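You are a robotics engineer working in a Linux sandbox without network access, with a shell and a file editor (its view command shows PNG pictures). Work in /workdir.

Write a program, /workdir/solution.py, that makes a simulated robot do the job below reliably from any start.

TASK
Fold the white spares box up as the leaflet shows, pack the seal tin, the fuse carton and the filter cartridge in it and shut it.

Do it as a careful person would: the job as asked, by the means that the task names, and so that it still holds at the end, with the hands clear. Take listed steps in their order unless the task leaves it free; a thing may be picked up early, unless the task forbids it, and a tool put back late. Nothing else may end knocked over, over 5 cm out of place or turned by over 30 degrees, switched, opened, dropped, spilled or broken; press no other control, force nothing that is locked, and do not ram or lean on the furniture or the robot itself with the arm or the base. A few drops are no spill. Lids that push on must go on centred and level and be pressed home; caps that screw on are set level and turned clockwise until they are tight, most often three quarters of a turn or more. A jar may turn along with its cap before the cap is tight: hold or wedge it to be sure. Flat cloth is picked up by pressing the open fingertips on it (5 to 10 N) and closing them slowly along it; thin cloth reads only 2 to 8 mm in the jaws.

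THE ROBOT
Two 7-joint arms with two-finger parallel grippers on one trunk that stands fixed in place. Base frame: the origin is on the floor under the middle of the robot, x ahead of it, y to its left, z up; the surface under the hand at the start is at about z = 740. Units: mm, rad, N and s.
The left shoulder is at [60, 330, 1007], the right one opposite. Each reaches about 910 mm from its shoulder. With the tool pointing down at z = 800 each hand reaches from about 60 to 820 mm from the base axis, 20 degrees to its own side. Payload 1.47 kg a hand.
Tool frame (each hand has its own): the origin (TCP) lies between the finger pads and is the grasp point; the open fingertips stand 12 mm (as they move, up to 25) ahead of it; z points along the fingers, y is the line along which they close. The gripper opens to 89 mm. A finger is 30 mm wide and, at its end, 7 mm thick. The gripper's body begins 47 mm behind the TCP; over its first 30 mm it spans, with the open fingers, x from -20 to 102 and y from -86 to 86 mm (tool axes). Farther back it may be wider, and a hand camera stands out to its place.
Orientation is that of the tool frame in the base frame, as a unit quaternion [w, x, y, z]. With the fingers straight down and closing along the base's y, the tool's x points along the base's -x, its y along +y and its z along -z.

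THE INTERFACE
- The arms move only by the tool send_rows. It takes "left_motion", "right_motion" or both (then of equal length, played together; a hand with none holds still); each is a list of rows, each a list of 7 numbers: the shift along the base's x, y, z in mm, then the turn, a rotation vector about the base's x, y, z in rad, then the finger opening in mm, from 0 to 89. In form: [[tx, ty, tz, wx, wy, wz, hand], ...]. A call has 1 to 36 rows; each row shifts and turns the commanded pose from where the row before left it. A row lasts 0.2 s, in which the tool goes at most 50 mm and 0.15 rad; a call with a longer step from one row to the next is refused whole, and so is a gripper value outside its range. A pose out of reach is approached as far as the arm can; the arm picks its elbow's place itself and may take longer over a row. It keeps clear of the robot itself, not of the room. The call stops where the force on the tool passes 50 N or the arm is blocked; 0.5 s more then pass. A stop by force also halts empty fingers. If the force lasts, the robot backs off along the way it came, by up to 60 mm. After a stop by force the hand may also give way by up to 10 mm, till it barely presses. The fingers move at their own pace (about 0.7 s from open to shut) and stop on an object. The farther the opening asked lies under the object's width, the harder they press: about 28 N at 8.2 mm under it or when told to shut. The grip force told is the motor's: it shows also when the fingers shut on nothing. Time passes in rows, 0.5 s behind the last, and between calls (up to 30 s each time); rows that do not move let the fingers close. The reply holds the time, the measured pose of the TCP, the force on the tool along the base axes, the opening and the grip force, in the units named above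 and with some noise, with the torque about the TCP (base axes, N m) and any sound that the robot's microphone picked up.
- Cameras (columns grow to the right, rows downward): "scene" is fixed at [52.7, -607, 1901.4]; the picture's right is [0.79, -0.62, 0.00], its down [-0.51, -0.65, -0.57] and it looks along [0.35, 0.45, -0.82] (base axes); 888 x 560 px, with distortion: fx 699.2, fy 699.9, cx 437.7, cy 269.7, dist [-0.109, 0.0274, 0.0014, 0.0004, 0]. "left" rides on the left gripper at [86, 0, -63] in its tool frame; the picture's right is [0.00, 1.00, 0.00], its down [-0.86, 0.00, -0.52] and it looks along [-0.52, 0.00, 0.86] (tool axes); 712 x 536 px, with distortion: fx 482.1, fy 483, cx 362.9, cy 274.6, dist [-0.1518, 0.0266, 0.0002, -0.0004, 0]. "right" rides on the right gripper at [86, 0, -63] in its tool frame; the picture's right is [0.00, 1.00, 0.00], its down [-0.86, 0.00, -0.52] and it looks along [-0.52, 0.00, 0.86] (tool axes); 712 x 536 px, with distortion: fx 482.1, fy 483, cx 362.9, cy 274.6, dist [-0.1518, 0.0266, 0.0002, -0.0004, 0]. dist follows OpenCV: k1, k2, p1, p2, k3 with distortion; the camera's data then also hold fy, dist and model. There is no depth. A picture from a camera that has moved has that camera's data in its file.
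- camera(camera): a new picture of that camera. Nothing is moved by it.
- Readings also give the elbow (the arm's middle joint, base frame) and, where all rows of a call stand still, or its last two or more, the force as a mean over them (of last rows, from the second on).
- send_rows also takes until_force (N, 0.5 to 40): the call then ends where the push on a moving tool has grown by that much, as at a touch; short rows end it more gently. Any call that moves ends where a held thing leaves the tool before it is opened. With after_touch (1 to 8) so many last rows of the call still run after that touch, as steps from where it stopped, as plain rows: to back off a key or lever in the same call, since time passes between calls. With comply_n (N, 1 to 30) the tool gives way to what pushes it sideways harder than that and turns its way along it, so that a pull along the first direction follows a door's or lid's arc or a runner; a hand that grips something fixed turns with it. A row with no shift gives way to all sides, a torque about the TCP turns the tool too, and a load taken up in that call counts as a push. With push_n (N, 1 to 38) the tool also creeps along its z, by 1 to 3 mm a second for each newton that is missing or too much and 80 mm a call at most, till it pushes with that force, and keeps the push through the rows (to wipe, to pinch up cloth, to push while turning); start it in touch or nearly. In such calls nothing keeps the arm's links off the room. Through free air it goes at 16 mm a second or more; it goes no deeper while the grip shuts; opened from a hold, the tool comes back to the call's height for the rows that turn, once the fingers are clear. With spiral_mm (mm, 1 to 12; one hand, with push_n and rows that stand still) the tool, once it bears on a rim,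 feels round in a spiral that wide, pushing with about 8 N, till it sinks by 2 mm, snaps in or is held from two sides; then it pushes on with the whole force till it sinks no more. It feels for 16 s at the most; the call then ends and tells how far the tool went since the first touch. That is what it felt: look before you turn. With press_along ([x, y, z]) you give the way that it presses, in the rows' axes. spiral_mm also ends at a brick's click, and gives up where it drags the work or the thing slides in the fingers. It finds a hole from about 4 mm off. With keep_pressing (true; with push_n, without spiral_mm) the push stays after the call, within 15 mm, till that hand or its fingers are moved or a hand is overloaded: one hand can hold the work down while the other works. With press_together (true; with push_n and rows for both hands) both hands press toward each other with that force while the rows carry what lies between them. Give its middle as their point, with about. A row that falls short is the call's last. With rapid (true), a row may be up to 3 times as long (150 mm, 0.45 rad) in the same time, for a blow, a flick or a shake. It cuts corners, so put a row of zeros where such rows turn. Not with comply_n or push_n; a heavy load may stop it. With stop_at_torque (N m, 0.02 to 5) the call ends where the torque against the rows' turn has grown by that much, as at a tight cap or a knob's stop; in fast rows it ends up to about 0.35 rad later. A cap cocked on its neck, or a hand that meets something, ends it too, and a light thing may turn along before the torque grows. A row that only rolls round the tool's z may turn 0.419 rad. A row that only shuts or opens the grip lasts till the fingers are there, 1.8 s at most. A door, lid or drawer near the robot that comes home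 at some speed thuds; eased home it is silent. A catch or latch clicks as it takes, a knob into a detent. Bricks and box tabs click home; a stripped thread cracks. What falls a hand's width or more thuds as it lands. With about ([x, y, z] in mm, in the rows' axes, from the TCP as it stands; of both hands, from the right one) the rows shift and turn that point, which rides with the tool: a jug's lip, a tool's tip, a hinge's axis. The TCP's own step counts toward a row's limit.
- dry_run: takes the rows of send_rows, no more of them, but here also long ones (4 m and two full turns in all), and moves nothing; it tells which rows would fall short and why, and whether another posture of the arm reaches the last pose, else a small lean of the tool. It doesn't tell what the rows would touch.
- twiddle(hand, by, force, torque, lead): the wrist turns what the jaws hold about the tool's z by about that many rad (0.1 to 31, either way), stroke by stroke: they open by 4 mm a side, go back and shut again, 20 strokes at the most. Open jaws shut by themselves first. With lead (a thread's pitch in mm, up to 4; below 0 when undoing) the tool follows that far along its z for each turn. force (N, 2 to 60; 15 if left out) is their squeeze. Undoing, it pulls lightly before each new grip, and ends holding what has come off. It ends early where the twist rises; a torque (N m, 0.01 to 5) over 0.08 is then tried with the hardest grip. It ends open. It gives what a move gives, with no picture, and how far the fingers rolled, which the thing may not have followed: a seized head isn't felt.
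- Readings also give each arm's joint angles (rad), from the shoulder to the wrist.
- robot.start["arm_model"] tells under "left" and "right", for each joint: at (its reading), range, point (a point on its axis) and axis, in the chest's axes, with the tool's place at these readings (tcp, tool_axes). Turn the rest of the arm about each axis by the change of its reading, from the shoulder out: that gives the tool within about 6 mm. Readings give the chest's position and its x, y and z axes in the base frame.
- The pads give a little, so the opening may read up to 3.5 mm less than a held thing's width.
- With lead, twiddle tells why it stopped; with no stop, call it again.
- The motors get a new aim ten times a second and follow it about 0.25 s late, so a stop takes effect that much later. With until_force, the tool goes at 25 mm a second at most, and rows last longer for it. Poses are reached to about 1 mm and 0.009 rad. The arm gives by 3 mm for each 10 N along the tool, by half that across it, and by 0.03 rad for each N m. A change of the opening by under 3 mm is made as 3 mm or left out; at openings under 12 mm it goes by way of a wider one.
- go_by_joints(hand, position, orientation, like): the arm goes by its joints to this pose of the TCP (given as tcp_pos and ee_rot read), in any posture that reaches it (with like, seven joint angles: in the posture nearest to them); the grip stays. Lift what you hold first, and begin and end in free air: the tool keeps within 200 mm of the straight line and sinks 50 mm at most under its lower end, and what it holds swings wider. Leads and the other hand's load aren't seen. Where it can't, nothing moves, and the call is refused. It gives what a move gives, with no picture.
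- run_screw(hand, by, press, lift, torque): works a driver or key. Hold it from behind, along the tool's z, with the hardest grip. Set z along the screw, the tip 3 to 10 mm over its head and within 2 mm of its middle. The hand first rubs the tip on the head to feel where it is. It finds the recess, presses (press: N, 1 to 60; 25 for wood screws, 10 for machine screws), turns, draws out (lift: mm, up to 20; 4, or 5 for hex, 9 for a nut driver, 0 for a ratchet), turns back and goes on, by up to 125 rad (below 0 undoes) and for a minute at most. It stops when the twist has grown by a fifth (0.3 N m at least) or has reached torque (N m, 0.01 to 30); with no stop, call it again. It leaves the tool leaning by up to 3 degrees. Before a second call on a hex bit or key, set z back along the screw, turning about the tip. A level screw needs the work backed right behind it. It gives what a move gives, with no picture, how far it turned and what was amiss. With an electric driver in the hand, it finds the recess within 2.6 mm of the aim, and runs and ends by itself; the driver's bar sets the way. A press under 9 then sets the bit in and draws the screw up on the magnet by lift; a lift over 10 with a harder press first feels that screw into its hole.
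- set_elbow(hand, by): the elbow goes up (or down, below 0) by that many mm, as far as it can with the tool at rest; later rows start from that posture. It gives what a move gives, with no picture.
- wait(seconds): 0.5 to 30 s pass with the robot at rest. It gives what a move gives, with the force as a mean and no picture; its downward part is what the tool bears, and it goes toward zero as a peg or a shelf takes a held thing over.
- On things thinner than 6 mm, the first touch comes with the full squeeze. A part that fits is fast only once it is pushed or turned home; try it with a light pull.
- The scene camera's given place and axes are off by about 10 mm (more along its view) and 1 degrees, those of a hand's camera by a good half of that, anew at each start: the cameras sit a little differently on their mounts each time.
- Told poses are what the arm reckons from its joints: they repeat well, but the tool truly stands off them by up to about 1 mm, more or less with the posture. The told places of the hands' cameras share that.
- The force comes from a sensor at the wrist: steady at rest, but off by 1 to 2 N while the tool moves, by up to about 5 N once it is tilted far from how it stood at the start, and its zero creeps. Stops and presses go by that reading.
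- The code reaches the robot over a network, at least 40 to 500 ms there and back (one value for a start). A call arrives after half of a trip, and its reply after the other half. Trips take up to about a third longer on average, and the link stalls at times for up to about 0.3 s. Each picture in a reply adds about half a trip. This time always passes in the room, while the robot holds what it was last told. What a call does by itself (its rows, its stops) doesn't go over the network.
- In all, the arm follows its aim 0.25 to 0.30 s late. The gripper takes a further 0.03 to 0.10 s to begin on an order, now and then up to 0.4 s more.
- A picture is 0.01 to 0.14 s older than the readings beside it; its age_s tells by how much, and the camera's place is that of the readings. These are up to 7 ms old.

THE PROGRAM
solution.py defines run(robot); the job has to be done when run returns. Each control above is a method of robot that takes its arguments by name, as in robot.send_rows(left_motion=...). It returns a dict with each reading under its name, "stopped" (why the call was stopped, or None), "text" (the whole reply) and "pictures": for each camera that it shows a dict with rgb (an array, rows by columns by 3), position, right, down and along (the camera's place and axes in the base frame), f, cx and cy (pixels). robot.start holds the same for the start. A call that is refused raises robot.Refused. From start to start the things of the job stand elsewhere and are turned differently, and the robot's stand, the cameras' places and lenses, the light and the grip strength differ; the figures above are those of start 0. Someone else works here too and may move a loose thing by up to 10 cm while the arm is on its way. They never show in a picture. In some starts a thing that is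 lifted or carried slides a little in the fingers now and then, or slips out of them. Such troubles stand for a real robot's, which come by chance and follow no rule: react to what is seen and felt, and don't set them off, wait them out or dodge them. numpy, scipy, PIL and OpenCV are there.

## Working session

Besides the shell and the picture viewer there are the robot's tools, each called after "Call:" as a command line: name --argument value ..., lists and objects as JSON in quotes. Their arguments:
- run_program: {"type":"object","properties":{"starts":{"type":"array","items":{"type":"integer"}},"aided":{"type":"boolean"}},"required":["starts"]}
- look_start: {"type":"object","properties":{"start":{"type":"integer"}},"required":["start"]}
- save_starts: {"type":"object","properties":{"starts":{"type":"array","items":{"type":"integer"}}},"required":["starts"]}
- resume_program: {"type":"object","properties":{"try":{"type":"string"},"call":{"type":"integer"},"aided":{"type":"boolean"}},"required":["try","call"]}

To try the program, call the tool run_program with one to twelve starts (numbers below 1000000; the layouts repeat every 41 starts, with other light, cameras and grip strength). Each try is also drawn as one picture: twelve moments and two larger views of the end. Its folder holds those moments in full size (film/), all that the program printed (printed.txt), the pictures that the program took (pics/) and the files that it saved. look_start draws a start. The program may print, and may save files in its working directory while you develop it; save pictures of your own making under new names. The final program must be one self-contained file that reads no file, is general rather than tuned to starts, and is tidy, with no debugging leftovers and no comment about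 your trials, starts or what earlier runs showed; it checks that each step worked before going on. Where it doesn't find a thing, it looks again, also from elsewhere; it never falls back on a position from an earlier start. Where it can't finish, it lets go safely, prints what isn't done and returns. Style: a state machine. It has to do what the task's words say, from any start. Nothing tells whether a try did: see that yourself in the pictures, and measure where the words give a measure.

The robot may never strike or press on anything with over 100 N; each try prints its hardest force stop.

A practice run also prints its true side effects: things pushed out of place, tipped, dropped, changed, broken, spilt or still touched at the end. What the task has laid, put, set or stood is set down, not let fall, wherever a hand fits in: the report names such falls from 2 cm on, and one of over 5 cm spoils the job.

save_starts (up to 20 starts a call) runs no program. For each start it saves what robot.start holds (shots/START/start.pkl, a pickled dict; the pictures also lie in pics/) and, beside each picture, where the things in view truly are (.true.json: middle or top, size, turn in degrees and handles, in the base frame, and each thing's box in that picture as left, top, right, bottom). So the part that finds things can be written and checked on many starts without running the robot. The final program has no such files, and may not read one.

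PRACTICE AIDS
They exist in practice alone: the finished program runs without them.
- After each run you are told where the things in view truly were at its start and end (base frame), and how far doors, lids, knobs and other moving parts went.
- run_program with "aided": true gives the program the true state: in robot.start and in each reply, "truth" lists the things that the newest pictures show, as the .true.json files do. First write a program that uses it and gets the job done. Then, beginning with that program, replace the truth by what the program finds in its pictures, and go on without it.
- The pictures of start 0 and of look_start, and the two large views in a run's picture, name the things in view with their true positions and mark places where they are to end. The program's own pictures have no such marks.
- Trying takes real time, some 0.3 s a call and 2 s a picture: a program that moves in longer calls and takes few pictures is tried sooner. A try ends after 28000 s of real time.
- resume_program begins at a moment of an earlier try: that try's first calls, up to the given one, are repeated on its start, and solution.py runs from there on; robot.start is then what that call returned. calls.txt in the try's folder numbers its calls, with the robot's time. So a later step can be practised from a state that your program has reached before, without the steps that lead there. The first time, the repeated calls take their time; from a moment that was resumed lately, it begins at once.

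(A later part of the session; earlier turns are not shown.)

```bash
cd /workdir && cat src/a_base.py
```

```text
"""Folds the white spares box, packs the three spares into it and shuts it."""
import re
from collections import Counter, namedtuple
from contextlib import suppress
from functools import partial
from itertools import groupby, permutations, product, takewhile

import cv2
import numpy as np
from scipy.ndimage import distance_transform_edt, gaussian_filter1d
from scipy.optimize import least_squares
from scipy.spatial import cKDTree
from scipy.spatial.transform import Rotation

# ---------------------------------------------------------------- geometry

X, Y, Z = np.eye(3)
TABLE = 740.0
HANDS = ('left', 'right')
OUTWARD = {'left': 1, 'right': -1}
SHOULDER = {hand: np.array([60, 330 * OUTWARD[hand], 1007]) for hand in HANDS}
STIFFNESS = 1.6                         # N/mm, of a fingertip in contact

Pose = namedtuple('Pose', 'p R g')      # TCP, tool axes, finger opening


class Trouble(Exception):
    """A step did not work."""


class OutOfReach(Trouble):
    """A hand fell short of its way."""


def vec(*v):
    return np.array(v, float)


def unit(v):
    v = np.asarray(v, float)
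    return v / np.linalg.norm(v)


def sin(deg):
    return np.sin(np.radians(deg))


def cos(deg):
    return np.cos(np.radians(deg))


def wrap(deg):
    return (deg + 180) % 360 - 180


def beyond(value, limit):
    return np.maximum(value - limit, 0)


def turn(axis, deg):
    return Rotation.from_rotvec(unit(axis) * np.radians(deg)).as_matrix()


def axes(z, x):
    """Axes with the given z, and x as near to the given one as can be."""
    z = unit(z)
    x = unit(x - z * (x @ z))
    return np.column_stack([x, np.cross(z, x), z])


def leaning(toward, deg):
    """Finger direction of a hand whose wrist leans over that way."""
    return -toward * sin(deg) - Z * cos(deg)


def tip_ahead(g):
    """How far the fingertips stand ahead of the TCP at this opening."""
    return float(np.interp(g, [0, 10, 30, 50, 70, 89], [24.6, 25, 24.9, 22.8, 19, 12.1]))


def tip_of(pose, finger=None):
    """Point between the fingertips, or the pad's tip of the finger on the side `finger`."""
    across = 0 if finger is None else np.sign(pose.R[:, 1] @ finger) * pose.g / 2
    return pose.p + pose.R @ vec(0, across, tip_ahead(pose.g))


def tip_at(point, R, g, finger=None):
    """The pose that brings tip_of to this point."""
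    return Pose(point - tip_of(Pose(np.zeros(3), R, g), finger), R, g)


def moved(pose, by, g=None):
    return Pose(pose.p + by, pose.R, pose.g if g is None else g)


def stretch(hand, pose):
    """Distance from shoulder to wrist that a pose takes; the arm has 649 mm."""
    arm = pose.p - 247 * pose.R[:, 2] - SHOULDER[hand]
    along = arm @ pose.R[:, 2]
    return np.hypot(along, np.sqrt(np.sum(arm * arm, axis=-1) - along ** 2) - 76)


def hand_balls(pose):
    """Middles and radii of balls that cover a hand, its camera and its wrist."""
    finger = [(pose.g / 2 + 4, 8, 16), (pose.g / 2 + 8, -18, 18), (pose.g / 2.7 + 38, -50, 18), (25, -68, 32)]
    balls = np.array([*((0, side * y, z, radius) for side in (1, -1) for y, z, radius in finger),
                      *((0, 0, z, 46) for z in range(-100, -290, -45)),
                      (-44, 0, -97, 28), (60, 0, -103, 18), (89, 0, -80, 28)])
    return pose.p + balls[:, :3] @ pose.R.T, balls[:, 3]


def clearance(one, other):
    (p, r), (q, s) = hand_balls(one), hand_balls(other)
    return np.min(np.linalg.norm(p[:, None] - q, axis=-1) - r[:, None] - s)


class Place:
    """Where a thing lies. For the box: the middle of its base, A toward the lid, L to the left of that."""

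    def __init__(self, x, y, deg):
        self.o, self.deg = vec(x, y, TABLE), deg
        self.R = turn(Z, deg)
        self.A, self.L = self.R[:, 0], self.R[:, 1]

    def at(self, a, l, z=0):
        return self.o + self.R @ vec(a, l, z)

    def world(self, points):
        return self.o + points @ self.R.T

    def local(self, points):
        return (points - self.o) @ self.R


# ---------------------------------------------------------------- arms

class Arms:
    """Moves the hands along lists of poses and keeps what they were last told."""

    def __init__(self, robot):
        self.robot = robot
        self.read = dict(robot.start)
        self.aim, self.strain, self.heard = {}, {}, ''
        for hand in HANDS:
            self.aim[hand] = self.pose(hand)._replace(g=min(89.0, self.width(hand)))

    def pose(self, hand):
        w, x, y, z = self.read[hand + '_ee_rot']
        return Pose(vec(*self.read[hand + '_tcp_pos']), Rotation.from_quat([x, y, z, w]).as_matrix(),
                    self.width(hand))

    def width(self, hand):
        return self.read[hand + '_width']

    def force(self, hand):
        return vec(*self.read[hand + '_wrist_force'])

    def sync(self, hand):
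        self.aim[hand] = self.pose(hand)._replace(g=self.aim[hand].g)

    def note(self, reply):
        self.read.update(reply)
        self.heard += str(reply.get('heard', ''))
        for hand in HANDS:
            if any(key.startswith(hand + ' hand out of reach') for key in reply):
                raise OutOfReach('the %s hand cannot reach there' % hand)
        return reply

    def wait(self, seconds):
        self.note(self.robot.wait(seconds=seconds))

    def settle(self, hand, pose):
        """Goes to the pose with the elbow up and the wrist in the middle of its range."""
        x, y, z, w = Rotation.from_matrix(pose.R).as_quat().tolist()
        self.note(self.robot.go_by_joints(hand=hand, position=pose.p.tolist(), orientation=[w, x, y, z],
                                          like=[0.2, -0.5, 0.0, 2.2, -0.1, 0.9, 0.3]))
        self.sync(hand)

    def _stations(self, paths, step, swing):
        """The poses after each row, with equally many for both hands."""
        legs = max(len(path) for path in paths.values())
        paths = {h: [self.aim[h], *path] + [path[-1]] * (legs - len(path)) for h, path in paths.items()}
        out = {h: [] for h in paths}
        for i in range(legs):
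            spin = {h: Rotation.from_matrix(p[i + 1].R @ p[i].R.T).as_rotvec() for h, p in paths.items()}
            rows = max(max(np.linalg.norm(p[i + 1].p - p[i].p) / step, np.linalg.norm(spin[h]) / swing)
                       for h, p in paths.items())
            rows = max(1, int(np.ceil(rows - 1e-6)))
            for h, p in paths.items():
                a, b = p[i], p[i + 1]
                for t in np.arange(1, rows + 1) / rows:
                    R = Rotation.from_rotvec(spin[h] * t).as_matrix() @ a.R
                    out[h].append(Pose(a.p + (b.p - a.p) * t, R, a.g + (b.g - a.g) * t))
        return out

    @staticmethod
    def _rows(start, stations):
        return [[float(v) for v in (*(b.p - a.p), *Rotation.from_matrix(b.R @ a.R.T).as_rotvec(), b.g)]
                for a, b in zip([start, *stations], stations)]

    def send(self, paths, step=40, swing=0.14, rest=0, **options):
        """Plays the paths ({hand: poses}); gives the reason of a stop and what was left undone."""
        todo = self._stations(paths, step, swing)
        todo = {h: s + s[-1:] * rest for h, s in todo.items()}
        while any(todo.values()):
            rows = {h + '_motion': self._rows(self.aim[h], s[:36]) for h, s in todo.items()}
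            why = self.note(self.robot.send_rows(**rows, **options))['stopped']
            if why:
                row = re.search(r'row (\d+)', why)
                done = int(row.group(1)) - 1 if row else 0
                for h, s in todo.items():
                    self.aim[h] = s[min(done, len(s) - 1)]
                    if "on the row's line" in why:
                        way = s[-1].p - s[0].p
                        way = way / max(np.linalg.norm(way), 1e-6)
                        self.aim[h] = moved(self.aim[h], way * ((self.pose(h).p - self.aim[h].p) @ way))
                    else:
                        self.sync(h)
                return why, {h: s[done:] for h, s in todo.items()}
            for h, s in todo.items():
                self.aim[h] = s[:36][-1]
            todo = {h: s[36:] for h, s in todo.items()}
        return None, todo

    def follow(self, paths, **options):
        """Plays the paths to their end; a flap that slips off the fingers is no reason to stop."""
        for _ in range(6):
            why, paths = self.send(paths, **options)
            if why is None:
                return
            if 'left the tool' not in why:
                break
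        raise Trouble('the arm was stopped ' + why)

    def go(self, hand, *path, **options):
        self.follow({hand: list(path)}, **options)

    def shift(self, hand, by, g=None, **options):
        self.go(hand, moved(self.aim[hand], by, g), **options)

    def lower(self, hand, depth, sure, force, step):
        """Creeps down until something is felt, and gives the depth reached. Above `sure` it tries again, harder."""
        top, goal = self.pose(hand).p[2], moved(self.aim[hand], -Z * depth)
        for limit in (force, 2 * force):
            if top - self.pose(hand).p[2] < sure:
                self.send({hand: [goal]}, step=step, until_force=limit)
        return top - self.pose(hand).p[2]

    def press(self, hand, force):
        """Presses straight down, and keeps on pressing until this hand is moved."""
        free, ease = self.force(hand), np.zeros(3)
        self.strain[hand] = -Z * force / STIFFNESS
        for rows in (4, 3, 2):
            self.note(self.robot.send_rows(
                **{hand + '_motion': [[*(ease / rows).tolist(), 0, 0, 0, float(self.aim[hand].g)]] * rows},
                push_n=force, keep_pressing=True, press_along=[0.0, 0.0, -1.0]))
            self.strain[hand] += ease
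            sideways = (self.force(hand) - free) * vec(1, 1, 0)
            if np.linalg.norm(sideways) < 2:
                break
            ease = sideways / STIFFNESS
        self.sync(hand)

    def release(self, *hands):
        """Takes presses back the way they were built up, so that nothing is dragged along."""
        paths = {h: [moved(self.aim[h], Z * 8 - self.strain.pop(h))] for h in hands if h in self.strain}
        if paths:
            self.follow(paths, step=12)
        for hand in paths:
            self.sync(hand)

    @staticmethod
    def heading(hand, R):
        """Which way the camera side points, counted without a jump over the wrist's whole range."""
        upright = Rotation.align_vectors([-Z], [R[:, 2]])[0].apply(R[:, 0])
        shift = 25 * OUTWARD[hand]
        return wrap(np.degrees(np.arctan2(upright[1], upright[0])) + shift) - shift

    def route(self, hand, goal, over, wide):
        """Up to the height `over`, across in a bow that is so wide, and down to the goal."""
        start = self.aim[hand]
        a, b = (moved(p, Z * max(0, TABLE + over - tip_of(p)[2])) for p in (start, goal))
        first, last = self.heading(hand, a.R), self.heading(hand, b.R)
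        path = [a]
        for t in (0.25, 0.5, 0.75):
            z = unit(a.R[:, 2] * (1 - t) + b.R[:, 2] * t)
            level = axes(-Z, turn(Z, first + (last - first) * t) @ X)
            R = Rotation.align_vectors([z], [-Z])[0].as_matrix() @ level
            bow = vec(0, OUTWARD[hand], 0.5) * wide
            path.append(Pose(a.p + (b.p - a.p) * t + bow, R, a.g + (b.g - a.g) * t))
        return path + [b, goal]

    def risk(self, plan):
        """A cost that grows as the hands come near each other in these moves."""
        now, cost = dict(self.aim), 0
        for paths in plan:
            for poses in zip(*self._stations(paths, 30, 0.15).values()):
                now.update(zip(paths, poses))
                cost += beyond(22, clearance(*now.values())) ** 2
        return cost

    def travel(self, goals, over=90):
        """Takes the hands ({hand: pose}) through free air: together or in turn, whichever keeps them apart."""
        self.release(*goals)
        turns = [[list(goals)], *([[hand] for hand in order] for order in permutations(goals) if len(goals) > 1)]
        ways = list(product(turns, (0, 100)))
        while True:
            plans = [[{h: self.route(h, goals[h], over, wide) for h in hands} for hands in order] for order, wide in ways]
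            best = np.argmin([self.risk(plan) + 50 * rank for rank, plan in enumerate(plans)])
            try:
                for paths in plans[best]:
                    self.follow(paths, step=48, swing=0.145)
                return
            except OutOfReach:
                del ways[best]
                if len(ways) < len(turns):
                    raise
            finally:
                for hand in goals:
                    self.sync(hand)
```

```bash
cd /workdir && cat src/f_job.py
```

```text
# ---------------------------------------------------------------- the job

OTHER = {'left': 'right', 'right': 'left'}
PARKED = {hand: looking_down(430, 420 * OUTWARD[hand], 460, 0, 10) for hand in HANDS}
OVERVIEW = {'left': looking_down(540, 250, 500), 'right': looking_down(540, -170, 500)}
SURVEY = {'left': [looking_down(500, 280, 420, 80, 22), looking_down(520, 90, 420, -80)],
          'right': [looking_down(470, -120, 400, -80, 26), looking_down(500, 70, 420, 80)]}
SEARCH = [('right', -40, 80), ('right', -440, -80), ('right', -260, 80), ('left', 420, 80), ('left', 140, -80)]
HAND_HIGH = np.vstack([patch(-50, 50, -86, 86, pitch=50), patch(50, 115, -20, 20, pitch=40)])
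WALLS = np.vstack([patch(-57, -57, -78, 78, pitch=4), patch(62, 62, -78, 78, pitch=4),
                   patch(-57, 62, -78, -78, pitch=4), patch(-57, 62, 78, 78, pitch=4)])


class Job:
    """A state machine: each state is a method that names the next state."""

    # For each state: how often it may be entered, and where to go on after trouble in it.
    STATES = {
        'survey': (3, 'survey'),
        'inspect_tray': (30, 'inspect_tray'),
        'plan': (20, 'inspect_tray'),
        'make_room': (8, 'inspect_tray'),
        'drag': (9, 'inspect_tray'),
        'raise_sides': (4, 'inspect_tray'),
        'fold_ears': (3, 'inspect_tray'),
        'raise_front': (3, 'inspect_tray'),
        'roll_front': (4, 'inspect_tray'),
        'pack': (12, 'inspect_tray'),
        'inspect_lid': (12, 'inspect_lid'),
        'turn_tray': (4, 'inspect_lid'),
        'crease': (3, 'inspect_lid'),
        'raise_lid': (3, 'inspect_lid'),
        'close_lid': (3, 'inspect_shut'),
        'tuck_lid': (4, 'inspect_shut'),
        'inspect_shut': (8, 'inspect_shut'),
    }

    def __init__(self, robot):
        self.robot, self.arms = robot, Arms(robot)
        self.lenses = {hand: Lens() for hand in HANDS}
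        self.box = self.room = self.way = self.needed = self.todo = self.carried = None
        self.spares = {}
        self.undone = ['folding the box', 'packing the spares', 'shutting the lid']

    def run(self, state='survey'):
        visits, troubles = Counter(), Counter()
        while state != 'done':
            visits[state] += 1
            limit, after_trouble = self.STATES[state]
            if visits[state] > limit or troubles[state] > 4:
                print('Giving up at %s.' % state)
                break
            try:
                state = getattr(self, state)()
            except (Trouble, self.robot.Refused) as trouble:
                print('Trouble in %s: %s' % (state, trouble))
                troubles[state] += 1
                self.back_off()
                state = after_trouble
        self.back_off()
        print('Not done: %s.' % ', '.join(self.undone) if self.undone else 'The box is folded, packed and shut.')

    def finished(self, step):
        self.undone = [other for other in self.undone if other != step]

    def back_off(self):
        """Sets down what is carried, lets go of all else and takes the hands clear."""
        arms = self.arms

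        def let_go(hand):
            if arms.width(hand) > arms.aim[hand].g + 2:
                arms.shift(hand, 0 * Z, min(89, arms.width(hand) + 16), rest=2)

        steps = [lambda: arms.release(*HANDS), self.put_back, *(partial(let_go, hand) for hand in HANDS),
                 lambda: arms.travel(PARKED, over=200), *(partial(arms.settle, h, PARKED[h]) for h in HANDS)]
        for step in steps:
            for hand in HANDS:
                arms.sync(hand)
            with suppress(Trouble, self.robot.Refused):
                step()

    # ---- looking

    def view(self, hand):
        return View(self.robot.camera(camera=hand)['pictures'][hand], self.lenses[hand])

    def look(self, goals, over=130):
        """Takes both hands to these poses, with the arms well set, and gives their views."""
        self.arms.travel(goals, over)
        for hand in HANDS:
            self.arms.settle(hand, goals[hand])
        return [self.view(hand) for hand in HANDS]

    def watching(self, hand, aside, eye=35, target=35):
        return looking(self.box.at(eye, 0, 450) + Y * aside * OUTWARD[hand], self.box.at(target, 0))

    def locate(self, sure, maybe, aside, eye, target):
        """Finds the box by a part that is sure to show; gives both hands' views and which other parts show too."""
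        for goals, half in (({h: self.watching(h, aside, eye, target) for h in HANDS}, 140), (OVERVIEW, 280)):
            views = self.look(goals)
            box = fit_box(views, [sure], self.box, (14, 7, 3))
            if showing(views, sure, box) < 0.7:
                box = match_box(views, [sure], self.box.o, half, self.box.deg + np.arange(-48, 49, 3))
                box = fit_box(views, [sure], box, (14, 7, 3))
            if showing(views, sure, box) < 0.7:
                continue
            parts = [part for part in maybe if showing(views, part, box) > 0.6]
            expected, self.box = self.box, fit_box(views, [sure, *parts], box, (4, 3))
            if goals is OVERVIEW or np.linalg.norm(self.box.o - expected.o) > 40:
                raise Trouble('the box is not where it was left')
            return views, parts
        raise Trouble('the box is not to be seen')

    def confirm(self, parts, hands=HANDS):
        if any(shifted(self.view(hand), parts, self.box) for hand in hands):
            raise Trouble('the box has moved')

    def spot(self, name, views, middle=vec(520, 0, 0), half=560, floor=0):
        """Notes where a spare shows best in these views; tells whether it does."""
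        spare = SPARES[name]
        found = [(misfit, place) for view in views for misfit, place in view.spares(spare, middle, half, floor)
                 if misfit < (1.3 if spare.round else 2.2) and self.room.on_table(place)]
        if found:
            self.spares[name] = min(found, key=lambda item: item[0])[1]
        return bool(found)

    def search(self, names):
        """Looks from one place after another until all these spares are found."""
        for hand, y, heading in SEARCH:
            if not names:
                return
            self.arms.travel({hand: looking_down(self.room.edge + 190, y, 410, heading, 27),
                              OTHER[hand]: PARKED[OTHER[hand]]}, over=250)
            views = [self.view(hand)]
            names = [name for name in SPARES if not self.spot(name, views) and name in names]
        if names:
            raise Trouble('not to be seen: ' + ', '.join(names))

    def revisit(self, name, hand, floor=0):
        """Checks a spare's place, and searches if it is gone. Under glare only a little of its colour shows."""
        place, views = self.spares[name], []
        for camera in (hand, OTHER[hand]):
            views.append(self.view(camera))
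            if self.spot(name, views[-1:], place.o, 130, floor):
                return True
        if coloured(views, SPARES[name], place.world(SPARES[name].body) + Z * 20) > 0.08:
            return True
        self.search([name])
        return False

    # ---- handling the spares

    def points_of(self, names):
        return np.vstack([self.spares[name].world(SPARES[name].body) for name in names])

    def grip_for(self, name):
        """The best hand and heading to take a spare with, and the room that the fingers have then."""
        spare, place = SPARES[name], self.spares[name]
        others = self.points_of([other for other in SPARES if other != name])
        if 'folding the box' not in self.undone:
            others = np.vstack([others, self.box.world(WALLS)])
        choices = []
        for hand in HANDS:
            for heading in range(-90, 91, 10) if spare.round else wrap(place.deg + vec(90, -90)):
                room = finger_room(name, place, heading, others)
                cost = beyond(10, room) ** 2 + (heading / 45) ** 2 + beyond(abs(heading), 130)
                cost += 10 * self.room.crowding(place.o[None], Place(*place.o[:2], heading).world(HAND_HIGH))
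                reach = stretch(hand, over_spare(place.o, heading, spare.width, 75))
                cost += beyond(reach, 620) ** 2 + 50 * ((place.o[1] - self.box.o[1] - 80) * OUTWARD[hand] < 0)
                choices.append((cost, hand, heading, room))
        return min(choices)[1:]

    def first_to_take(self, name):
        """This spare, or else the neighbour that leaves the fingers no room at it."""
        if self.grip_for(name)[2] > 2:
            return name
        others = [other for other in SPARES if other != name and not self.packed(other)]
        return min(others, key=lambda other: gap(self.points_of([name]), self.points_of([other])), default=name)

    def take(self, name):
        """Looks at a spare from close by and grips it. Tells whether it was still there."""
        arms, width, place = self.arms, SPARES[name].width, self.spares[name]
        hand, heading, _ = self.grip_for(name)
        arms.travel({hand: over_spare(place.o, heading, width, 75, width + 24),
                     OTHER[hand]: self.watching(OTHER[hand], 280)}, over=100)
        if not self.revisit(name, hand) or np.linalg.norm(self.spares[name].o - place.o) > 12:
            return False
        heading += 0 if SPARES[name].round else wrap(2 * (self.spares[name].deg - place.deg)) / 2
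        point = self.spares[name].o
        arms.go(hand, *(over_spare(point, heading, width, z, width + 12) for z in (70, 27)), step=20)
        if arms.lower(hand, 20, 17, force=3, step=4) < 15:
            raise Trouble('the fingers came down on something')
        arms.shift(hand, 0 * Z, width - 9, rest=3)
        if abs(arms.width(hand) - width) > 4.5:
            raise Trouble('the %s is not between the fingers' % name)
        self.carried = hand, name, point, heading
        return True

    def carry(self, *stations):
        """Takes the spare through these (point, heading, height of its underside)."""
        hand, name, _, _ = self.carried
        width = SPARES[name].width
        why, _ = self.arms.send({hand: [over_spare(point, heading, width, z + 7) for point, heading, z in stations]},
                                step=24, swing=0.12)
        if self.arms.width(hand) < width - 6:
            self.carried = None
            raise Trouble('the %s slipped out of the fingers' % name)
        if why:
            raise Trouble('the arm was stopped ' + why)

    def set_down(self, point, heading):
        """Lowers the spare until it stands, lets go and looks where it is."""
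        arms, (hand, name, _, _) = self.arms, self.carried
        self.carry((point, heading, 28))
        if arms.lower(hand, 33, 21, force=2.5, step=2.5) < 11:
            raise Trouble('the %s came down on something' % name)
        arms.shift(hand, 0 * Z, SPARES[name].width + 7, rest=2)
        self.carried, self.spares[name] = None, Place(*point[:2], heading + 90)
        arms.go(hand, over_spare(point, heading, SPARES[name].width, 60, SPARES[name].width + 7),
                over_spare(point, heading, SPARES[name].width, 90, 89), step=20)

    def put_back(self):
        if self.carried:
            _, _, point, heading = self.carried
            hand = self.carried[0]
            self.carry((tip_of(self.arms.aim[hand]) * (1, 1, 0) + Z * TABLE, heading, 64), (point, heading, 64))
            self.set_down(point, heading)

    def packed(self, name):
        a, l, _ = self.box.local(self.points_of([name])).T
        return a.min() > -52 and a.max() < 60 and abs(l).max() < 72

    def spot_in_tray(self, name):
        """The spare's own place in the tray, or the nearest one that is still free."""
        spare = SPARES[name]
        others = [other for other in SPARES if other != name]
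        others = np.vstack([WALLS, self.box.local(self.points_of(others))])
        spots = np.vstack([[*spare.spot, 0], patch(-26, 38, -36, 36, pitch=4)])
        fingers = patch(-15, 15, -spare.width / 2 - 14, spare.width / 2 + 14, pitch=5)
        room = gap(spots[:, None] + np.vstack([spare.body @ turn(Z, 90).T, fingers]), others)
        return self.box.world(spots[np.argmin(np.linalg.norm(spots - spots[0], axis=1) + 30 * beyond(4, room))])

    # ---- the states

    def survey(self):
        """Finds the blank, the spares and the free table, and learns how the cameras sit."""
        arms = self.arms
        arms.follow({hand: [Pose(vec(400, 260 * OUTWARD[hand], 1130), arms.aim[hand].R, 89)] for hand in HANDS})
        for hand in HANDS:
            arms.settle(hand, OVERVIEW[hand])
        views = [self.view(hand) for hand in HANDS]
        for hand in HANDS:
            for pose in SURVEY[hand]:
                arms.travel({hand: pose, OTHER[hand]: PARKED[OTHER[hand]]}, over=300)
                views.append(self.view(hand))
        box = match_box(views, FLAT, vec(540, 60, TABLE), 300, range(-180, 180, 4))
        self.box = fit_box(views, FLAT, box, (14, 7, 5, 4, 3), list(self.lenses.values()))
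        if np.mean([showing(views, part, self.box) for part in FLAT]) < 0.6:
            raise Trouble('the blank is not to be seen')
        self.room = Room(views, self.box)
        self.search([name for name in SPARES if not self.spot(name, views)])
        self.room.measure(self.spares)
        return 'plan'

    def inspect_tray(self):
        """Looks how far the tray has come, which checks the last step and tells the next one."""
        views, parts = self.locate('lid', ('front', 'sides', 'rim'), 125, -70, 35)
        box, across = self.box, {-1: views[:1], 1: views[1:]}
        for name, place in list(self.spares.items()):
            self.spot(name, views, place.o, 150)
        if bare(views, box.world(patch(-138, -130, -60, 60))) < 0.3:
            self.todo = [side for side in (-1, 1) if bare(views, box.world(patch(-40, 40, side * 104, side * 122))) < 0.8]
            if self.todo:
                return 'plan' if len(self.todo) == 2 else 'raise_sides'
            self.todo = [(side, end) for side in (1, -1) for end in (-1, 1)
                         if bare(across[side], box.world(patch(end * 96, end * 106, side * 85, side * 85, 30, 2))) < 0.6]
            return 'fold_ears' if self.todo else 'raise_front'
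        rolled = 'rim' in parts and bare(views, box.world(patch(-110, -90, -60, 60))) > 0.8
        if not rolled or 'click' not in self.arms.heard:
            return 'roll_front'
        self.finished('folding the box')
        return 'pack'

    def plan(self):
        """Decides whether the blank can be folded where it lies, and what is in the way."""
        goal = self.room.place_to_fold(self.box, self.spares)
        self.way = [] if goal is self.box else self.room.way(self.box, goal, BLANK, self.spares)
        self.needed = np.vstack([goal.world(FOLD_LOW), *(place.world(BLANK) for place in self.way)])
        self.todo = [name for name, hit in zip(self.spares, in_way(self.needed[:, :2], self.spares)) if hit]
        if self.todo:
            return 'make_room'
        self.todo = [-1, 1]
        return 'drag' if self.way else 'raise_sides'

    def make_room(self):
        name = self.first_to_take(self.todo[0])
        if self.take(name):
            hand, _, point, heading = self.carried
            aside = self.room.spot_aside(hand, name, self.spares, self.needed)
            self.carry((point, heading, 28), (aside, heading, 28))
            self.set_down(aside, heading)
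        return 'inspect_tray'

    def drag(self):
        """Slides the blank along its way, as far as the wrists can turn with it."""
        way = list(takewhile(lambda place: abs(place.deg - self.way[0].deg) < 62, self.way))
        way = way[:1] + way[:0:-3][::-1]
        middle = Place(*np.mean([numbers(way[0]), numbers(way[-1])], axis=0))
        self.arms.travel({hand: on_blank(hand, way[0], middle, 25) for hand in HANDS}, over=130)
        self.confirm(FLAT)
        slide_blank(self.arms, way)
        self.box = Place(*way[-1].o[:2], wrap(way[-1].deg))
        return 'inspect_tray'

    def raise_sides(self):
        for side in self.todo:
            hand, holder = HAND_AT[side], HAND_AT[-side]
            self.arms.travel({hand: side_wall(self.box, side).above(), holder: over_base(self.box, side)})
            self.confirm(('front', 'lid'))
            hold(self.arms, holder, 26)
            stand_up(self.arms, hand, side_wall(self.box, side), 156)
        return 'inspect_tray'

    def fold_ears(self):
        arms, box = self.arms, self.box
        for side, ears in groupby(self.todo, key=lambda ear: ear[0]):
            hand, holder, ends = HAND_AT[side], HAND_AT[-side], [end for _, end in ears]
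            arms.travel({hand: over_ear(box, side, ends[0]), holder: over_base(box, side)})
            self.confirm(('front', 'lid'))
            hold(arms, holder, 26)
            for end in ends:
                arms.travel({hand: over_ear(box, side, end)}, over=75)
                fold_ear(arms, box, side, end)
            straighten(arms, box, side)
        return 'inspect_tray'

    def raise_front(self):
        self.arms.travel({'right': inner_wall(self.box).above(), 'left': behind_front(self.box)})
        self.confirm(('front', 'lid'))
        hold(self.arms, 'left', 28)
        crease_front(self.arms, self.box)
        return 'inspect_tray'

    def roll_front(self):
        arms, box = self.arms, self.box
        arms.travel({'right': before_front(box), 'left': on_back_ears(box, 80, 89)}, over=120)
        self.confirm(('lid',), ['left'])
        hold_sides(arms, box)
        roll_inner_wall(arms, box)
        press_tabs(arms, box)
        return 'inspect_tray'

    def pack(self):
        loose = [name for name in SPARES if not self.packed(name)]
        if not loose:
            self.finished('packing the spares')
            return 'turn_tray'
        name = self.first_to_take(loose[0])
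        if self.take(name):
            hand, _, point, heading = self.carried
            spot, way = self.spot_in_tray(name), self.box.o - point
            before = point + unit(way) * beyond(np.linalg.norm(way), 150)
            self.carry((point, heading, 28), (before, heading, 28), (before, heading, 64), (spot, self.box.deg, 64))
            self.confirm(('lid',), [OTHER[hand]])
            self.set_down(spot, self.box.deg)
            self.revisit(name, hand, CARD)
        return 'pack'

    def inspect_lid(self):
        """Looks how far the lid has come, which checks the last step and tells the next one."""
        views, parts = self.locate('rim', ('lid',), 150, 85, 85)
        box = self.box
        if 'lid' in parts and self.room.place_to_shut(box) is not box:
            return 'turn_tray'
        self.todo = [side for side in (1, -1) if bare(views, box.world(patch(175, 205, side * 100, side * 112))) < 0.8]
        self.todo += [0] * int(bare(views, box.world(patch(272, 275, -45, 45))) < 0.5)
        return 'crease' if self.todo else 'raise_lid'

    def turn_tray(self):
        """Takes the tray by its front wall and swings it round, so that both hands reach its lid."""
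        arms = self.arms
        way = self.room.way(self.box, self.room.place_to_shut(self.box), TRAY, {})
        arms.travel({'right': on_front_wall(self.box, 70, 32), 'left': self.watching('left', 280)}, over=100)
        self.confirm(('lid',), ['left'])
        pinch_front(arms, self.box)
        arms.go('right', *(on_front_wall(place, 31, 0) for place in way[:0:-3][::-1]), step=12, swing=0.07)
        unpinch(arms)
        self.box = way[-1]
        return 'inspect_lid'

    def crease(self):
        """Folds the wings (sides 1 and -1) and the tuck (0) while the lid still lies flat."""
        arms, box = self.arms, self.box
        flaps = [wing(box, side) if side else tuck(box) for side in self.todo]
        arms.travel({'left': flaps[0].above(), 'right': over_lid(box)})
        hold(arms, 'right', 26)
        for side, flap in zip(self.todo, flaps):
            if flap is not flaps[0]:
                arms.travel({'left': flap.above()})
            if side:
                stand_up(arms, 'left', flap, 172)
            else:
                crease_tuck(arms, box)
        return 'inspect_lid'

    def raise_lid(self):
        arms, box = self.arms, self.box
        arms.travel({'right': on_front_wall(box, 70, 32, l=-55), 'left': on_wing(box, 0, 30, 55)}, over=100)
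        pinch_front(arms, box, -55)
        swing_lid(arms, box)
        unpinch(arms)
        return 'close_lid'

    def close_lid(self):
        bring_lid_over(self.arms, self.box)
        self.todo = []
        return 'tuck_lid'

    def tuck_lid(self):
        arms, box = self.arms, self.box
        if self.todo == ['tuck']:
            arms.travel({'left': astride_lid(box, 132), 'right': thumb(box, -115, 115, 12)}, over=190)
        tuck_in(arms, box)
        press_lid(arms, box)
        return 'inspect_shut'

    def inspect_shut(self):
        """A shut lid hides the spares, and lets the front wall's top be seen from behind at a low angle."""
        target = self.box.at(-30, 0, RIM)
        goals = {'left': looking(self.box.at(230, 0, 280), target), 'right': looking(self.box.at(-40, 0, 400), target)}
        views = self.look(goals, over=200)
        box = fit_box(views[1:], ['rim'], self.box, (14, 7, 3))
        if showing(views[1:], 'rim', box) > 0.7:
            self.box = box
        print('front', showing(views[:1], 'front top', self.box), showing(views[1:], 'front top', self.box), showing(views[1:], 'rim', box))
        if any(coloured(views, spare, self.box.world(patch(-55, 60, -72, 72, 23, 4))) > 0.02 for spare in SPARES.values()):
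            return 'close_lid'
        if showing(views[:1], 'front top', self.box) > 0.5:
            self.finished('shutting the lid')
            return 'done'
        self.todo = ['tuck']
        return 'tuck_lid'


def run(robot):
    Job(robot).run()
```

Call:
run_program --starts '[0,1,2,4]' --aided true

```text
start 0: the program ran to its end; ended at 513 s after 240 calls; force stops 0; side effects: none; picture: runs/052_start0/film.png
truly, at the start (base frame, mm): white spares box middle [449.0, 150.0, 741.0], turned -84.0 degrees; seal tin middle [550.0, -46.0, 750.0], turned 47.0 degrees; white spares box inside top [450.0, 151.0, 743.0], turned -84.0 degrees; fuse carton middle [438.0, -118.0, 750.0], turned -50.0 degrees; filter cartridge middle [510.0, -211.0, 750.0], turned -146.0 degrees; white spares box front wall middle [357.0, 141.0, 741.0], turned to -0.0 degrees (shut 90.0, open 0.0); white spares box left side middle [438.0, 257.0, 741.0], turned to -0.0 degrees (shut 90.0, open 0.0); white spares box back wall middle [540.0, 160.0, 741.0], turned to -0.0 degrees (shut 90.0, open 0.0); white spares box wall top middle [328.0, 138.0, 741.0], turned to -0.0 degrees (shut 90.0, open 0.0); white spares box right side middle [460.0, 44.0, 741.0], turned to -0.0 degrees (shut 90.0, open 0.0); white spares box left front ear middle [346.0, 247.0, 741.0], turned to -0.0 degrees (shut 90.0, open 0.0); white spares box inner wall middle [300.0, 135.0, 741.0], turned to -0.0 degrees (shut 90.0, open 0.0); white spares box right front ear middle [368.0, 35.0, 741.0], turned to -0.0 degrees (shut 90.0, open 0.0); white spares box left back ear middle [529.0, 266.0, 741.0], turned to 0.0 degrees (shut 90.0, open 0.0); white spares box right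 back ear middle [551.0, 53.0, 741.0], turned to 0.0 degrees (shut 90.0, open 0.0); white spares box lid middle [627.0, 169.0, 741.0], turned to -0.0 degrees (shut 90.0, open 0.0)
truly, at the end (base frame, mm): white spares box middle [440.0, 145.0, 741.0], turned -89.0 degrees; seal tin middle [550.0, -46.0, 750.0], turned 47.0 degrees; white spares box inside top [441.0, 145.0, 743.0], turned -89.0 degrees; fuse carton middle [438.0, -118.0, 750.0], turned -50.0 degrees; filter cartridge middle [510.0, -211.0, 750.0], turned -146.0 degrees; knurled piston nut middle [492.0, 513.0, 872.0], turned -90.0 degrees; follower plate middle [492.0, 513.0, 858.0], turned 90.0 degrees; new seal middle [492.0, 513.0, 847.0], turned 90.0 degrees; guide ring middle [492.0, 513.0, 834.0], turned 90.0 degrees; new seal middle [492.0, 513.0, 820.0], turned 90.0 degrees; worn seal middle [422.0, 388.0, 745.0], turned 90.0 degrees; grease tub middle [232.0, -520.0, 764.0], turned -90.0 degrees; worn seal middle [512.0, 388.0, 745.0], turned 90.0 degrees; white spares box left side middle [438.0, 232.0, 767.0], turned to 79.4 degrees (shut 90.0, open 0.0); white spares box left front ear middle [372.0, 202.0, 772.0], turned to 82.2 degrees (shut 90.0, open 0.0); care caddy middle [412.0, -645.0, 750.0], turned -90.0 degrees
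truly, parts that move: white spares box front wall turns from 90 (shut) to 0 (open) degrees: -0 at the start, -0.1 to 90.5 on the way, 49.9 at the end; white spares box left side turns from 90 (shut) to 0 (open) degrees: -0 at the start, -0 to 146.1 on the way, 79.4 at the end; white spares box back wall turns from 90 (shut) to 0 (open) degrees: -0 at the start, -0 to 2.6 on the way, 0 at the end; white spares box wall top turns from 90 (shut) to 0 (open) degrees: -0 at the start, -0 to 77.3 on the way, 39.4 at the end; white spares box right side turns from 90 (shut) to 0 (open) degrees: -0 at the start, -0 to 145.2 on the way, 79.4 at the end; white spares box left front ear turns from 90 (shut) to 0 (open) degrees: -0 at the start, -24.9 to 155.2 on the way, 82.2 at the end; white spares box inner wall turns from 90 (shut) to 0 (open) degrees: -0 at the start, -0 to 119.9 on the way, 69.9 at the end; white spares box right front ear turns from 90 (shut) to 0 (open) degrees: -0 at the start, -22.5 to 155.2 on the way, 82.2 at the end
Not done: folding the box, packing the spares, shutting the lid.

start 1: the program ran to its end; ended at 488 s after 250 calls; force stops 0; side effects: none; picture: runs/052_start1/film.png
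truly, at the start (base frame, mm): white spares box middle [456.0, 159.0, 741.0], turned -104.0 degrees; seal tin middle [355.0, -111.0, 750.0], turned -165.0 degrees; white spares box inside top [457.0, 158.0, 743.0], turned -104.0 degrees; fuse carton middle [629.0, -131.0, 750.0], turned 78.0 degrees; filter cartridge middle [553.0, -98.0, 750.0], turned -35.0 degrees; white spares box front wall middle [366.0, 181.0, 741.0], turned to -0.0 degrees (shut 90.0, open 0.0); white spares box wall top middle [338.0, 188.0, 741.0], turned to -0.0 degrees (shut 90.0, open 0.0); white spares box left front ear middle [392.0, 285.0, 741.0], turned to -0.0 degrees (shut 90.0, open 0.0); white spares box left side middle [482.0, 262.0, 741.0], turned to -0.0 degrees (shut 90.0, open 0.0); white spares box inner wall middle [310.0, 195.0, 741.0], turned to -0.0 degrees (shut 90.0, open 0.0); white spares box right front ear middle [340.0, 77.0, 741.0], turned to -0.0 degrees (shut 90.0, open 0.0); white spares box back wall middle [545.0, 136.0, 741.0], turned to -0.0 degrees (shut 90.0, open 0.0); white spares box right side middle [429.0, 55.0, 741.0], turned to -0.0 degrees (shut 90.0, open 0.0); white spares box left back ear middle [571.0, 240.0, 741.0], turned to 0.0 degrees (shut 90.0, open 0.0); white spares box right back ear middle [518.0, 32.0, 741.0], turned to 0.0 degrees (shut 90.0, open 0.0); white spares box right lid wing middle [609.0, 21.0, 741.0], turned to 0.0 degrees (shut 90.0, open 0.0)
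truly, at the end (base frame, mm): white spares box middle [477.0, 135.0, 741.0], turned -97.0 degrees; seal tin middle [355.0, -111.0, 750.0], turned -165.0 degrees; white spares box inside top [479.0, 135.0, 743.0], turned -97.0 degrees; fuse carton middle [629.0, -131.0, 750.0], turned 78.0 degrees; filter cartridge middle [553.0, -98.0, 750.0], turned -35.0 degrees; knurled piston nut middle [542.0, 563.0, 872.0], turned -90.0 degrees; follower plate middle [542.0, 563.0, 858.0], turned 90.0 degrees; new seal middle [542.0, 563.0, 847.0], turned 90.0 degrees; guide ring middle [542.0, 563.0, 834.0], turned 90.0 degrees; grease tub middle [282.0, -470.0, 764.0], turned -90.0 degrees; new seal middle [542.0, 563.0, 820.0], turned 90.0 degrees; worn seal middle [472.0, 438.0, 745.0], turned 90.0 degrees; care caddy middle [462.0, -595.0, 750.0], turned -90.0 degrees; oil bottle middle [282.0, -618.0, 785.0], turned -90.0 degrees; white spares box left front ear middle [417.0, 201.0, 773.0], turned to 81.1 degrees (shut 90.0, open 0.0); worn seal middle [562.0, 438.0, 745.0], turned 90.0 degrees
truly, parts that move: white spares box front wall turns from 90 (shut) to 0 (open) degrees: -0 at the start, -0.1 to 90.2 on the way, 51.8 at the end; white spares box wall top turns from 90 (shut) to 0 (open) degrees: -0 at the start, -0.1 to 84.2 on the way, 39.8 at the end; white spares box left front ear turns from 90 (shut) to 0 (open) degrees: -0 at the start, -24.6 to 155 on the way, 81.1 at the end; white spares box left side turns from 90 (shut) to 0 (open) degrees: -0 at the start, -0 to 146 on the way, 77.9 at the end; white spares box inner wall turns from 90 (shut) to 0 (open) degrees: -0 at the start, -0 to 114 on the way, 66.3 at the end; white spares box right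 front ear turns from 90 (shut) to 0 (open) degrees: -0 at the start, -22.7 to 153.8 on the way, 81.2 at the end; white spares box back wall turns from 90 (shut) to 0 (open) degrees: -0 at the start, -0 to 2.7 on the way, 0 at the end; white spares box right side turns from 90 (shut) to 0 (open) degrees: -0 at the start, -0.1 to 145.2 on the way, 77.5 at the end
Not done: folding the box, packing the spares, shutting the lid.

start 2: the program ran to its end; ended at 751 s after 395 calls; force stops 0; side effects: none; picture: runs/052_start2/film.png
truly, at the start (base frame, mm): white spares box middle [550.0, 147.0, 741.0], turned -99.0 degrees; seal tin middle [473.0, -130.0, 750.0], turned -126.0 degrees; white spares box inside top [551.0, 147.0, 743.0], turned -99.0 degrees; fuse carton middle [432.0, -51.0, 750.0], turned -22.0 degrees; filter cartridge middle [560.0, -172.0, 750.0], turned -38.0 degrees; white spares box front wall middle [459.0, 161.0, 741.0], turned to -0.0 degrees (shut 90.0, open 0.0); white spares box wall top middle [430.0, 165.0, 741.0], turned to -0.0 degrees (shut 90.0, open 0.0); white spares box inner wall middle [402.0, 170.0, 741.0], turned to -0.0 degrees (shut 90.0, open 0.0); white spares box right front ear middle [442.0, 55.0, 741.0], turned to -0.0 degrees (shut 90.0, open 0.0); white spares box left front ear middle [475.0, 267.0, 741.0], turned to -0.0 degrees (shut 90.0, open 0.0); white spares box right side middle [534.0, 41.0, 741.0], turned to -0.0 degrees (shut 90.0, open 0.0); white spares box left side middle [566.0, 253.0, 741.0], turned to -0.0 degrees (shut 90.0, open 0.0); white spares box back wall middle [641.0, 133.0, 741.0], turned to -0.0 degrees (shut 90.0, open 0.0); white spares box right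 back ear middle [624.0, 27.0, 741.0], turned to 0.0 degrees (shut 90.0, open 0.0); white spares box left back ear middle [657.0, 239.0, 741.0], turned to 0.0 degrees (shut 90.0, open 0.0); worn seal middle [422.0, 388.0, 745.0], turned 90.0 degrees
truly, at the end (base frame, mm): white spares box middle [454.0, -147.0, 742.0], turned -2.0 degrees; seal tin middle [420.0, -148.0, 753.0], turned -40.0 degrees; white spares box inside top [454.0, -145.0, 743.0], turned -2.0 degrees; fuse carton middle [457.0, -107.0, 753.0], turned -4.0 degrees; filter cartridge middle [491.0, -158.0, 753.0], turned 69.0 degrees; knurled piston nut middle [492.0, 513.0, 872.0], turned -90.0 degrees; follower plate middle [492.0, 513.0, 858.0], turned 90.0 degrees; new seal middle [492.0, 513.0, 847.0], turned 90.0 degrees; guide ring middle [492.0, 513.0, 834.0], turned 90.0 degrees; new seal middle [492.0, 513.0, 820.0], turned 90.0 degrees; grease tub middle [232.0, -520.0, 764.0], turned -90.0 degrees; white spares box wall top middle [452.0, -211.0, 793.0], turned to 87.4 degrees (shut 90.0, open 0.0); worn seal middle [512.0, 388.0, 745.0], turned 90.0 degrees; white spares box left front ear middle [400.0, -209.0, 767.0], turned to 89.6 degrees (shut 90.0, open 0.0); white spares box front wall middle [452.0, -214.0, 767.0], turned to 89.4 degrees (shut 90.0, open 0.0); care caddy middle [412.0, -645.0, 750.0], turned -90.0 degrees
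truly, parts that move: white spares box front wall turns from 90 (shut) to 0 (open) degrees: -0 at the start, -0.1 to 90.5 on the way, 89.4 at the end; white spares box wall top turns from 90 (shut) to 0 (open) degrees: -0 at the start, -0 to 97.7 on the way, 87.4 at the end; white spares box inner wall turns from 90 (shut) to 0 (open) degrees: -0 at the start, -0 to 109.6 on the way, 91.8 at the end; white spares box right front ear turns from 90 (shut) to 0 (open) degrees: -0 at the start, -22.9 to 155.9 on the way, 89.6 at the end; white spares box left front ear turns from 90 (shut) to 0 (open) degrees: -0 at the start, -24.6 to 153.6 on the way, 89.6 at the end; white spares box right side turns from 90 (shut) to 0 (open) degrees: -0 at the start, -0.1 to 145.4 on the way, 89.1 at the end; white spares box left side turns from 90 (shut) to 0 (open) degrees: -0 at the start, -0 to 146 on the way, 89.1 at the end; white spares box back wall turns from 90 (shut) to 0 (open) degrees: -0 at the start, -0.8 to 6.5 on the way, -0 at the end
Not done: shutting the lid.

start 4: the program ran to its end; ended at 787 s after 426 calls; force stops 0; side effects: none; picture: runs/052_start4/film.png
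truly, at the start (base frame, mm): white spares box middle [507.0, 108.0, 741.0], turned -108.0 degrees; seal tin middle [595.0, -245.0, 750.0], turned -118.0 degrees; white spares box inside top [508.0, 108.0, 743.0], turned -108.0 degrees; fuse carton middle [344.0, -96.0, 750.0], turned 85.0 degrees; filter cartridge middle [460.0, -141.0, 750.0], turned -129.0 degrees; white spares box right front ear middle [385.0, 35.0, 741.0], turned to -0.0 degrees (shut 90.0, open 0.0); white spares box wall top middle [391.0, 146.0, 741.0], turned to -0.0 degrees (shut 90.0, open 0.0); white spares box front wall middle [419.0, 137.0, 741.0], turned to -0.0 degrees (shut 90.0, open 0.0); white spares box inner wall middle [364.0, 155.0, 741.0], turned to -0.0 degrees (shut 90.0, open 0.0); white spares box right side middle [473.0, 6.0, 741.0], turned to -0.0 degrees (shut 90.0, open 0.0); white spares box left front ear middle [452.0, 239.0, 741.0], turned to -0.0 degrees (shut 90.0, open 0.0); white spares box right back ear middle [561.0, -22.0, 741.0], turned to 0.0 degrees (shut 90.0, open 0.0); white spares box left side middle [540.0, 210.0, 741.0], turned to -0.0 degrees (shut 90.0, open 0.0); white spares box back wall middle [594.0, 80.0, 741.0], turned to -0.0 degrees (shut 90.0, open 0.0); white spares box right lid wing middle [650.0, -39.0, 741.0], turned to 0.0 degrees (shut 90.0, open 0.0); box leaflet middle [821.0, -294.0, 873.0], turned -90.0 degrees
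truly, at the end (base frame, mm): white spares box middle [460.0, -111.0, 741.0], turned 0.0 degrees; seal tin middle [427.0, -121.0, 753.0], turned -19.0 degrees; white spares box inside top [460.0, -110.0, 743.0], turned 0.0 degrees; fuse carton middle [460.0, -75.0, 753.0], turned 179.0 degrees; filter cartridge middle [496.0, -124.0, 753.0], turned -39.0 degrees; knurled piston nut middle [542.0, 463.0, 872.0], turned -90.0 degrees; follower plate middle [542.0, 463.0, 858.0], turned 90.0 degrees; new seal middle [542.0, 463.0, 847.0], turned 90.0 degrees; guide ring middle [542.0, 463.0, 834.0], turned 90.0 degrees; new seal middle [542.0, 463.0, 820.0], turned 90.0 degrees; grease tub middle [282.0, -570.0, 764.0], turned -90.0 degrees; white spares box wall top middle [460.0, -175.0, 793.0], turned to 81.4 degrees (shut 90.0, open 0.0); worn seal middle [562.0, 338.0, 745.0], turned 90.0 degrees; white spares box front wall middle [460.0, -178.0, 767.0], turned to 89.5 degrees (shut 90.0, open 0.0); white spares box inner wall middle [460.0, -171.0, 768.0], turned to 97.7 degrees (shut 90.0, open 0.0); care caddy middle [462.0, -695.0, 750.0], turned -90.0 degrees
truly, parts that move: white spares box right front ear turns from 90 (shut) to 0 (open) degrees: -0 at the start, -20.8 to 155.4 on the way, 89.6 at the end; white spares box wall top turns from 90 (shut) to 0 (open) degrees: -0 at the start, -0 to 93.6 on the way, 81.4 at the end; white spares box front wall turns from 90 (shut) to 0 (open) degrees: -0 at the start, -0.1 to 90.6 on the way, 89.5 at the end; white spares box inner wall turns from 90 (shut) to 0 (open) degrees: -0 at the start, -0 to 107.6 on the way, 97.7 at the end; white spares box right side turns from 90 (shut) to 0 (open) degrees: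 -0 at the start, -0 to 144.7 on the way, 88.9 at the end; white spares box left front ear turns from 90 (shut) to 0 (open) degrees: -0 at the start, -25.3 to 153 on the way, 89.6 at the end; white spares box right back ear turns from 90 (shut) to 0 (open) degrees: 0 at the start, -20.8 to 154.6 on the way, 84.8 at the end; white spares box left side turns from 90 (shut) to 0 (open) degrees: -0 at the start, -0 to 146.3 on the way, 88.8 at the end
Not done: shutting the lid.
```

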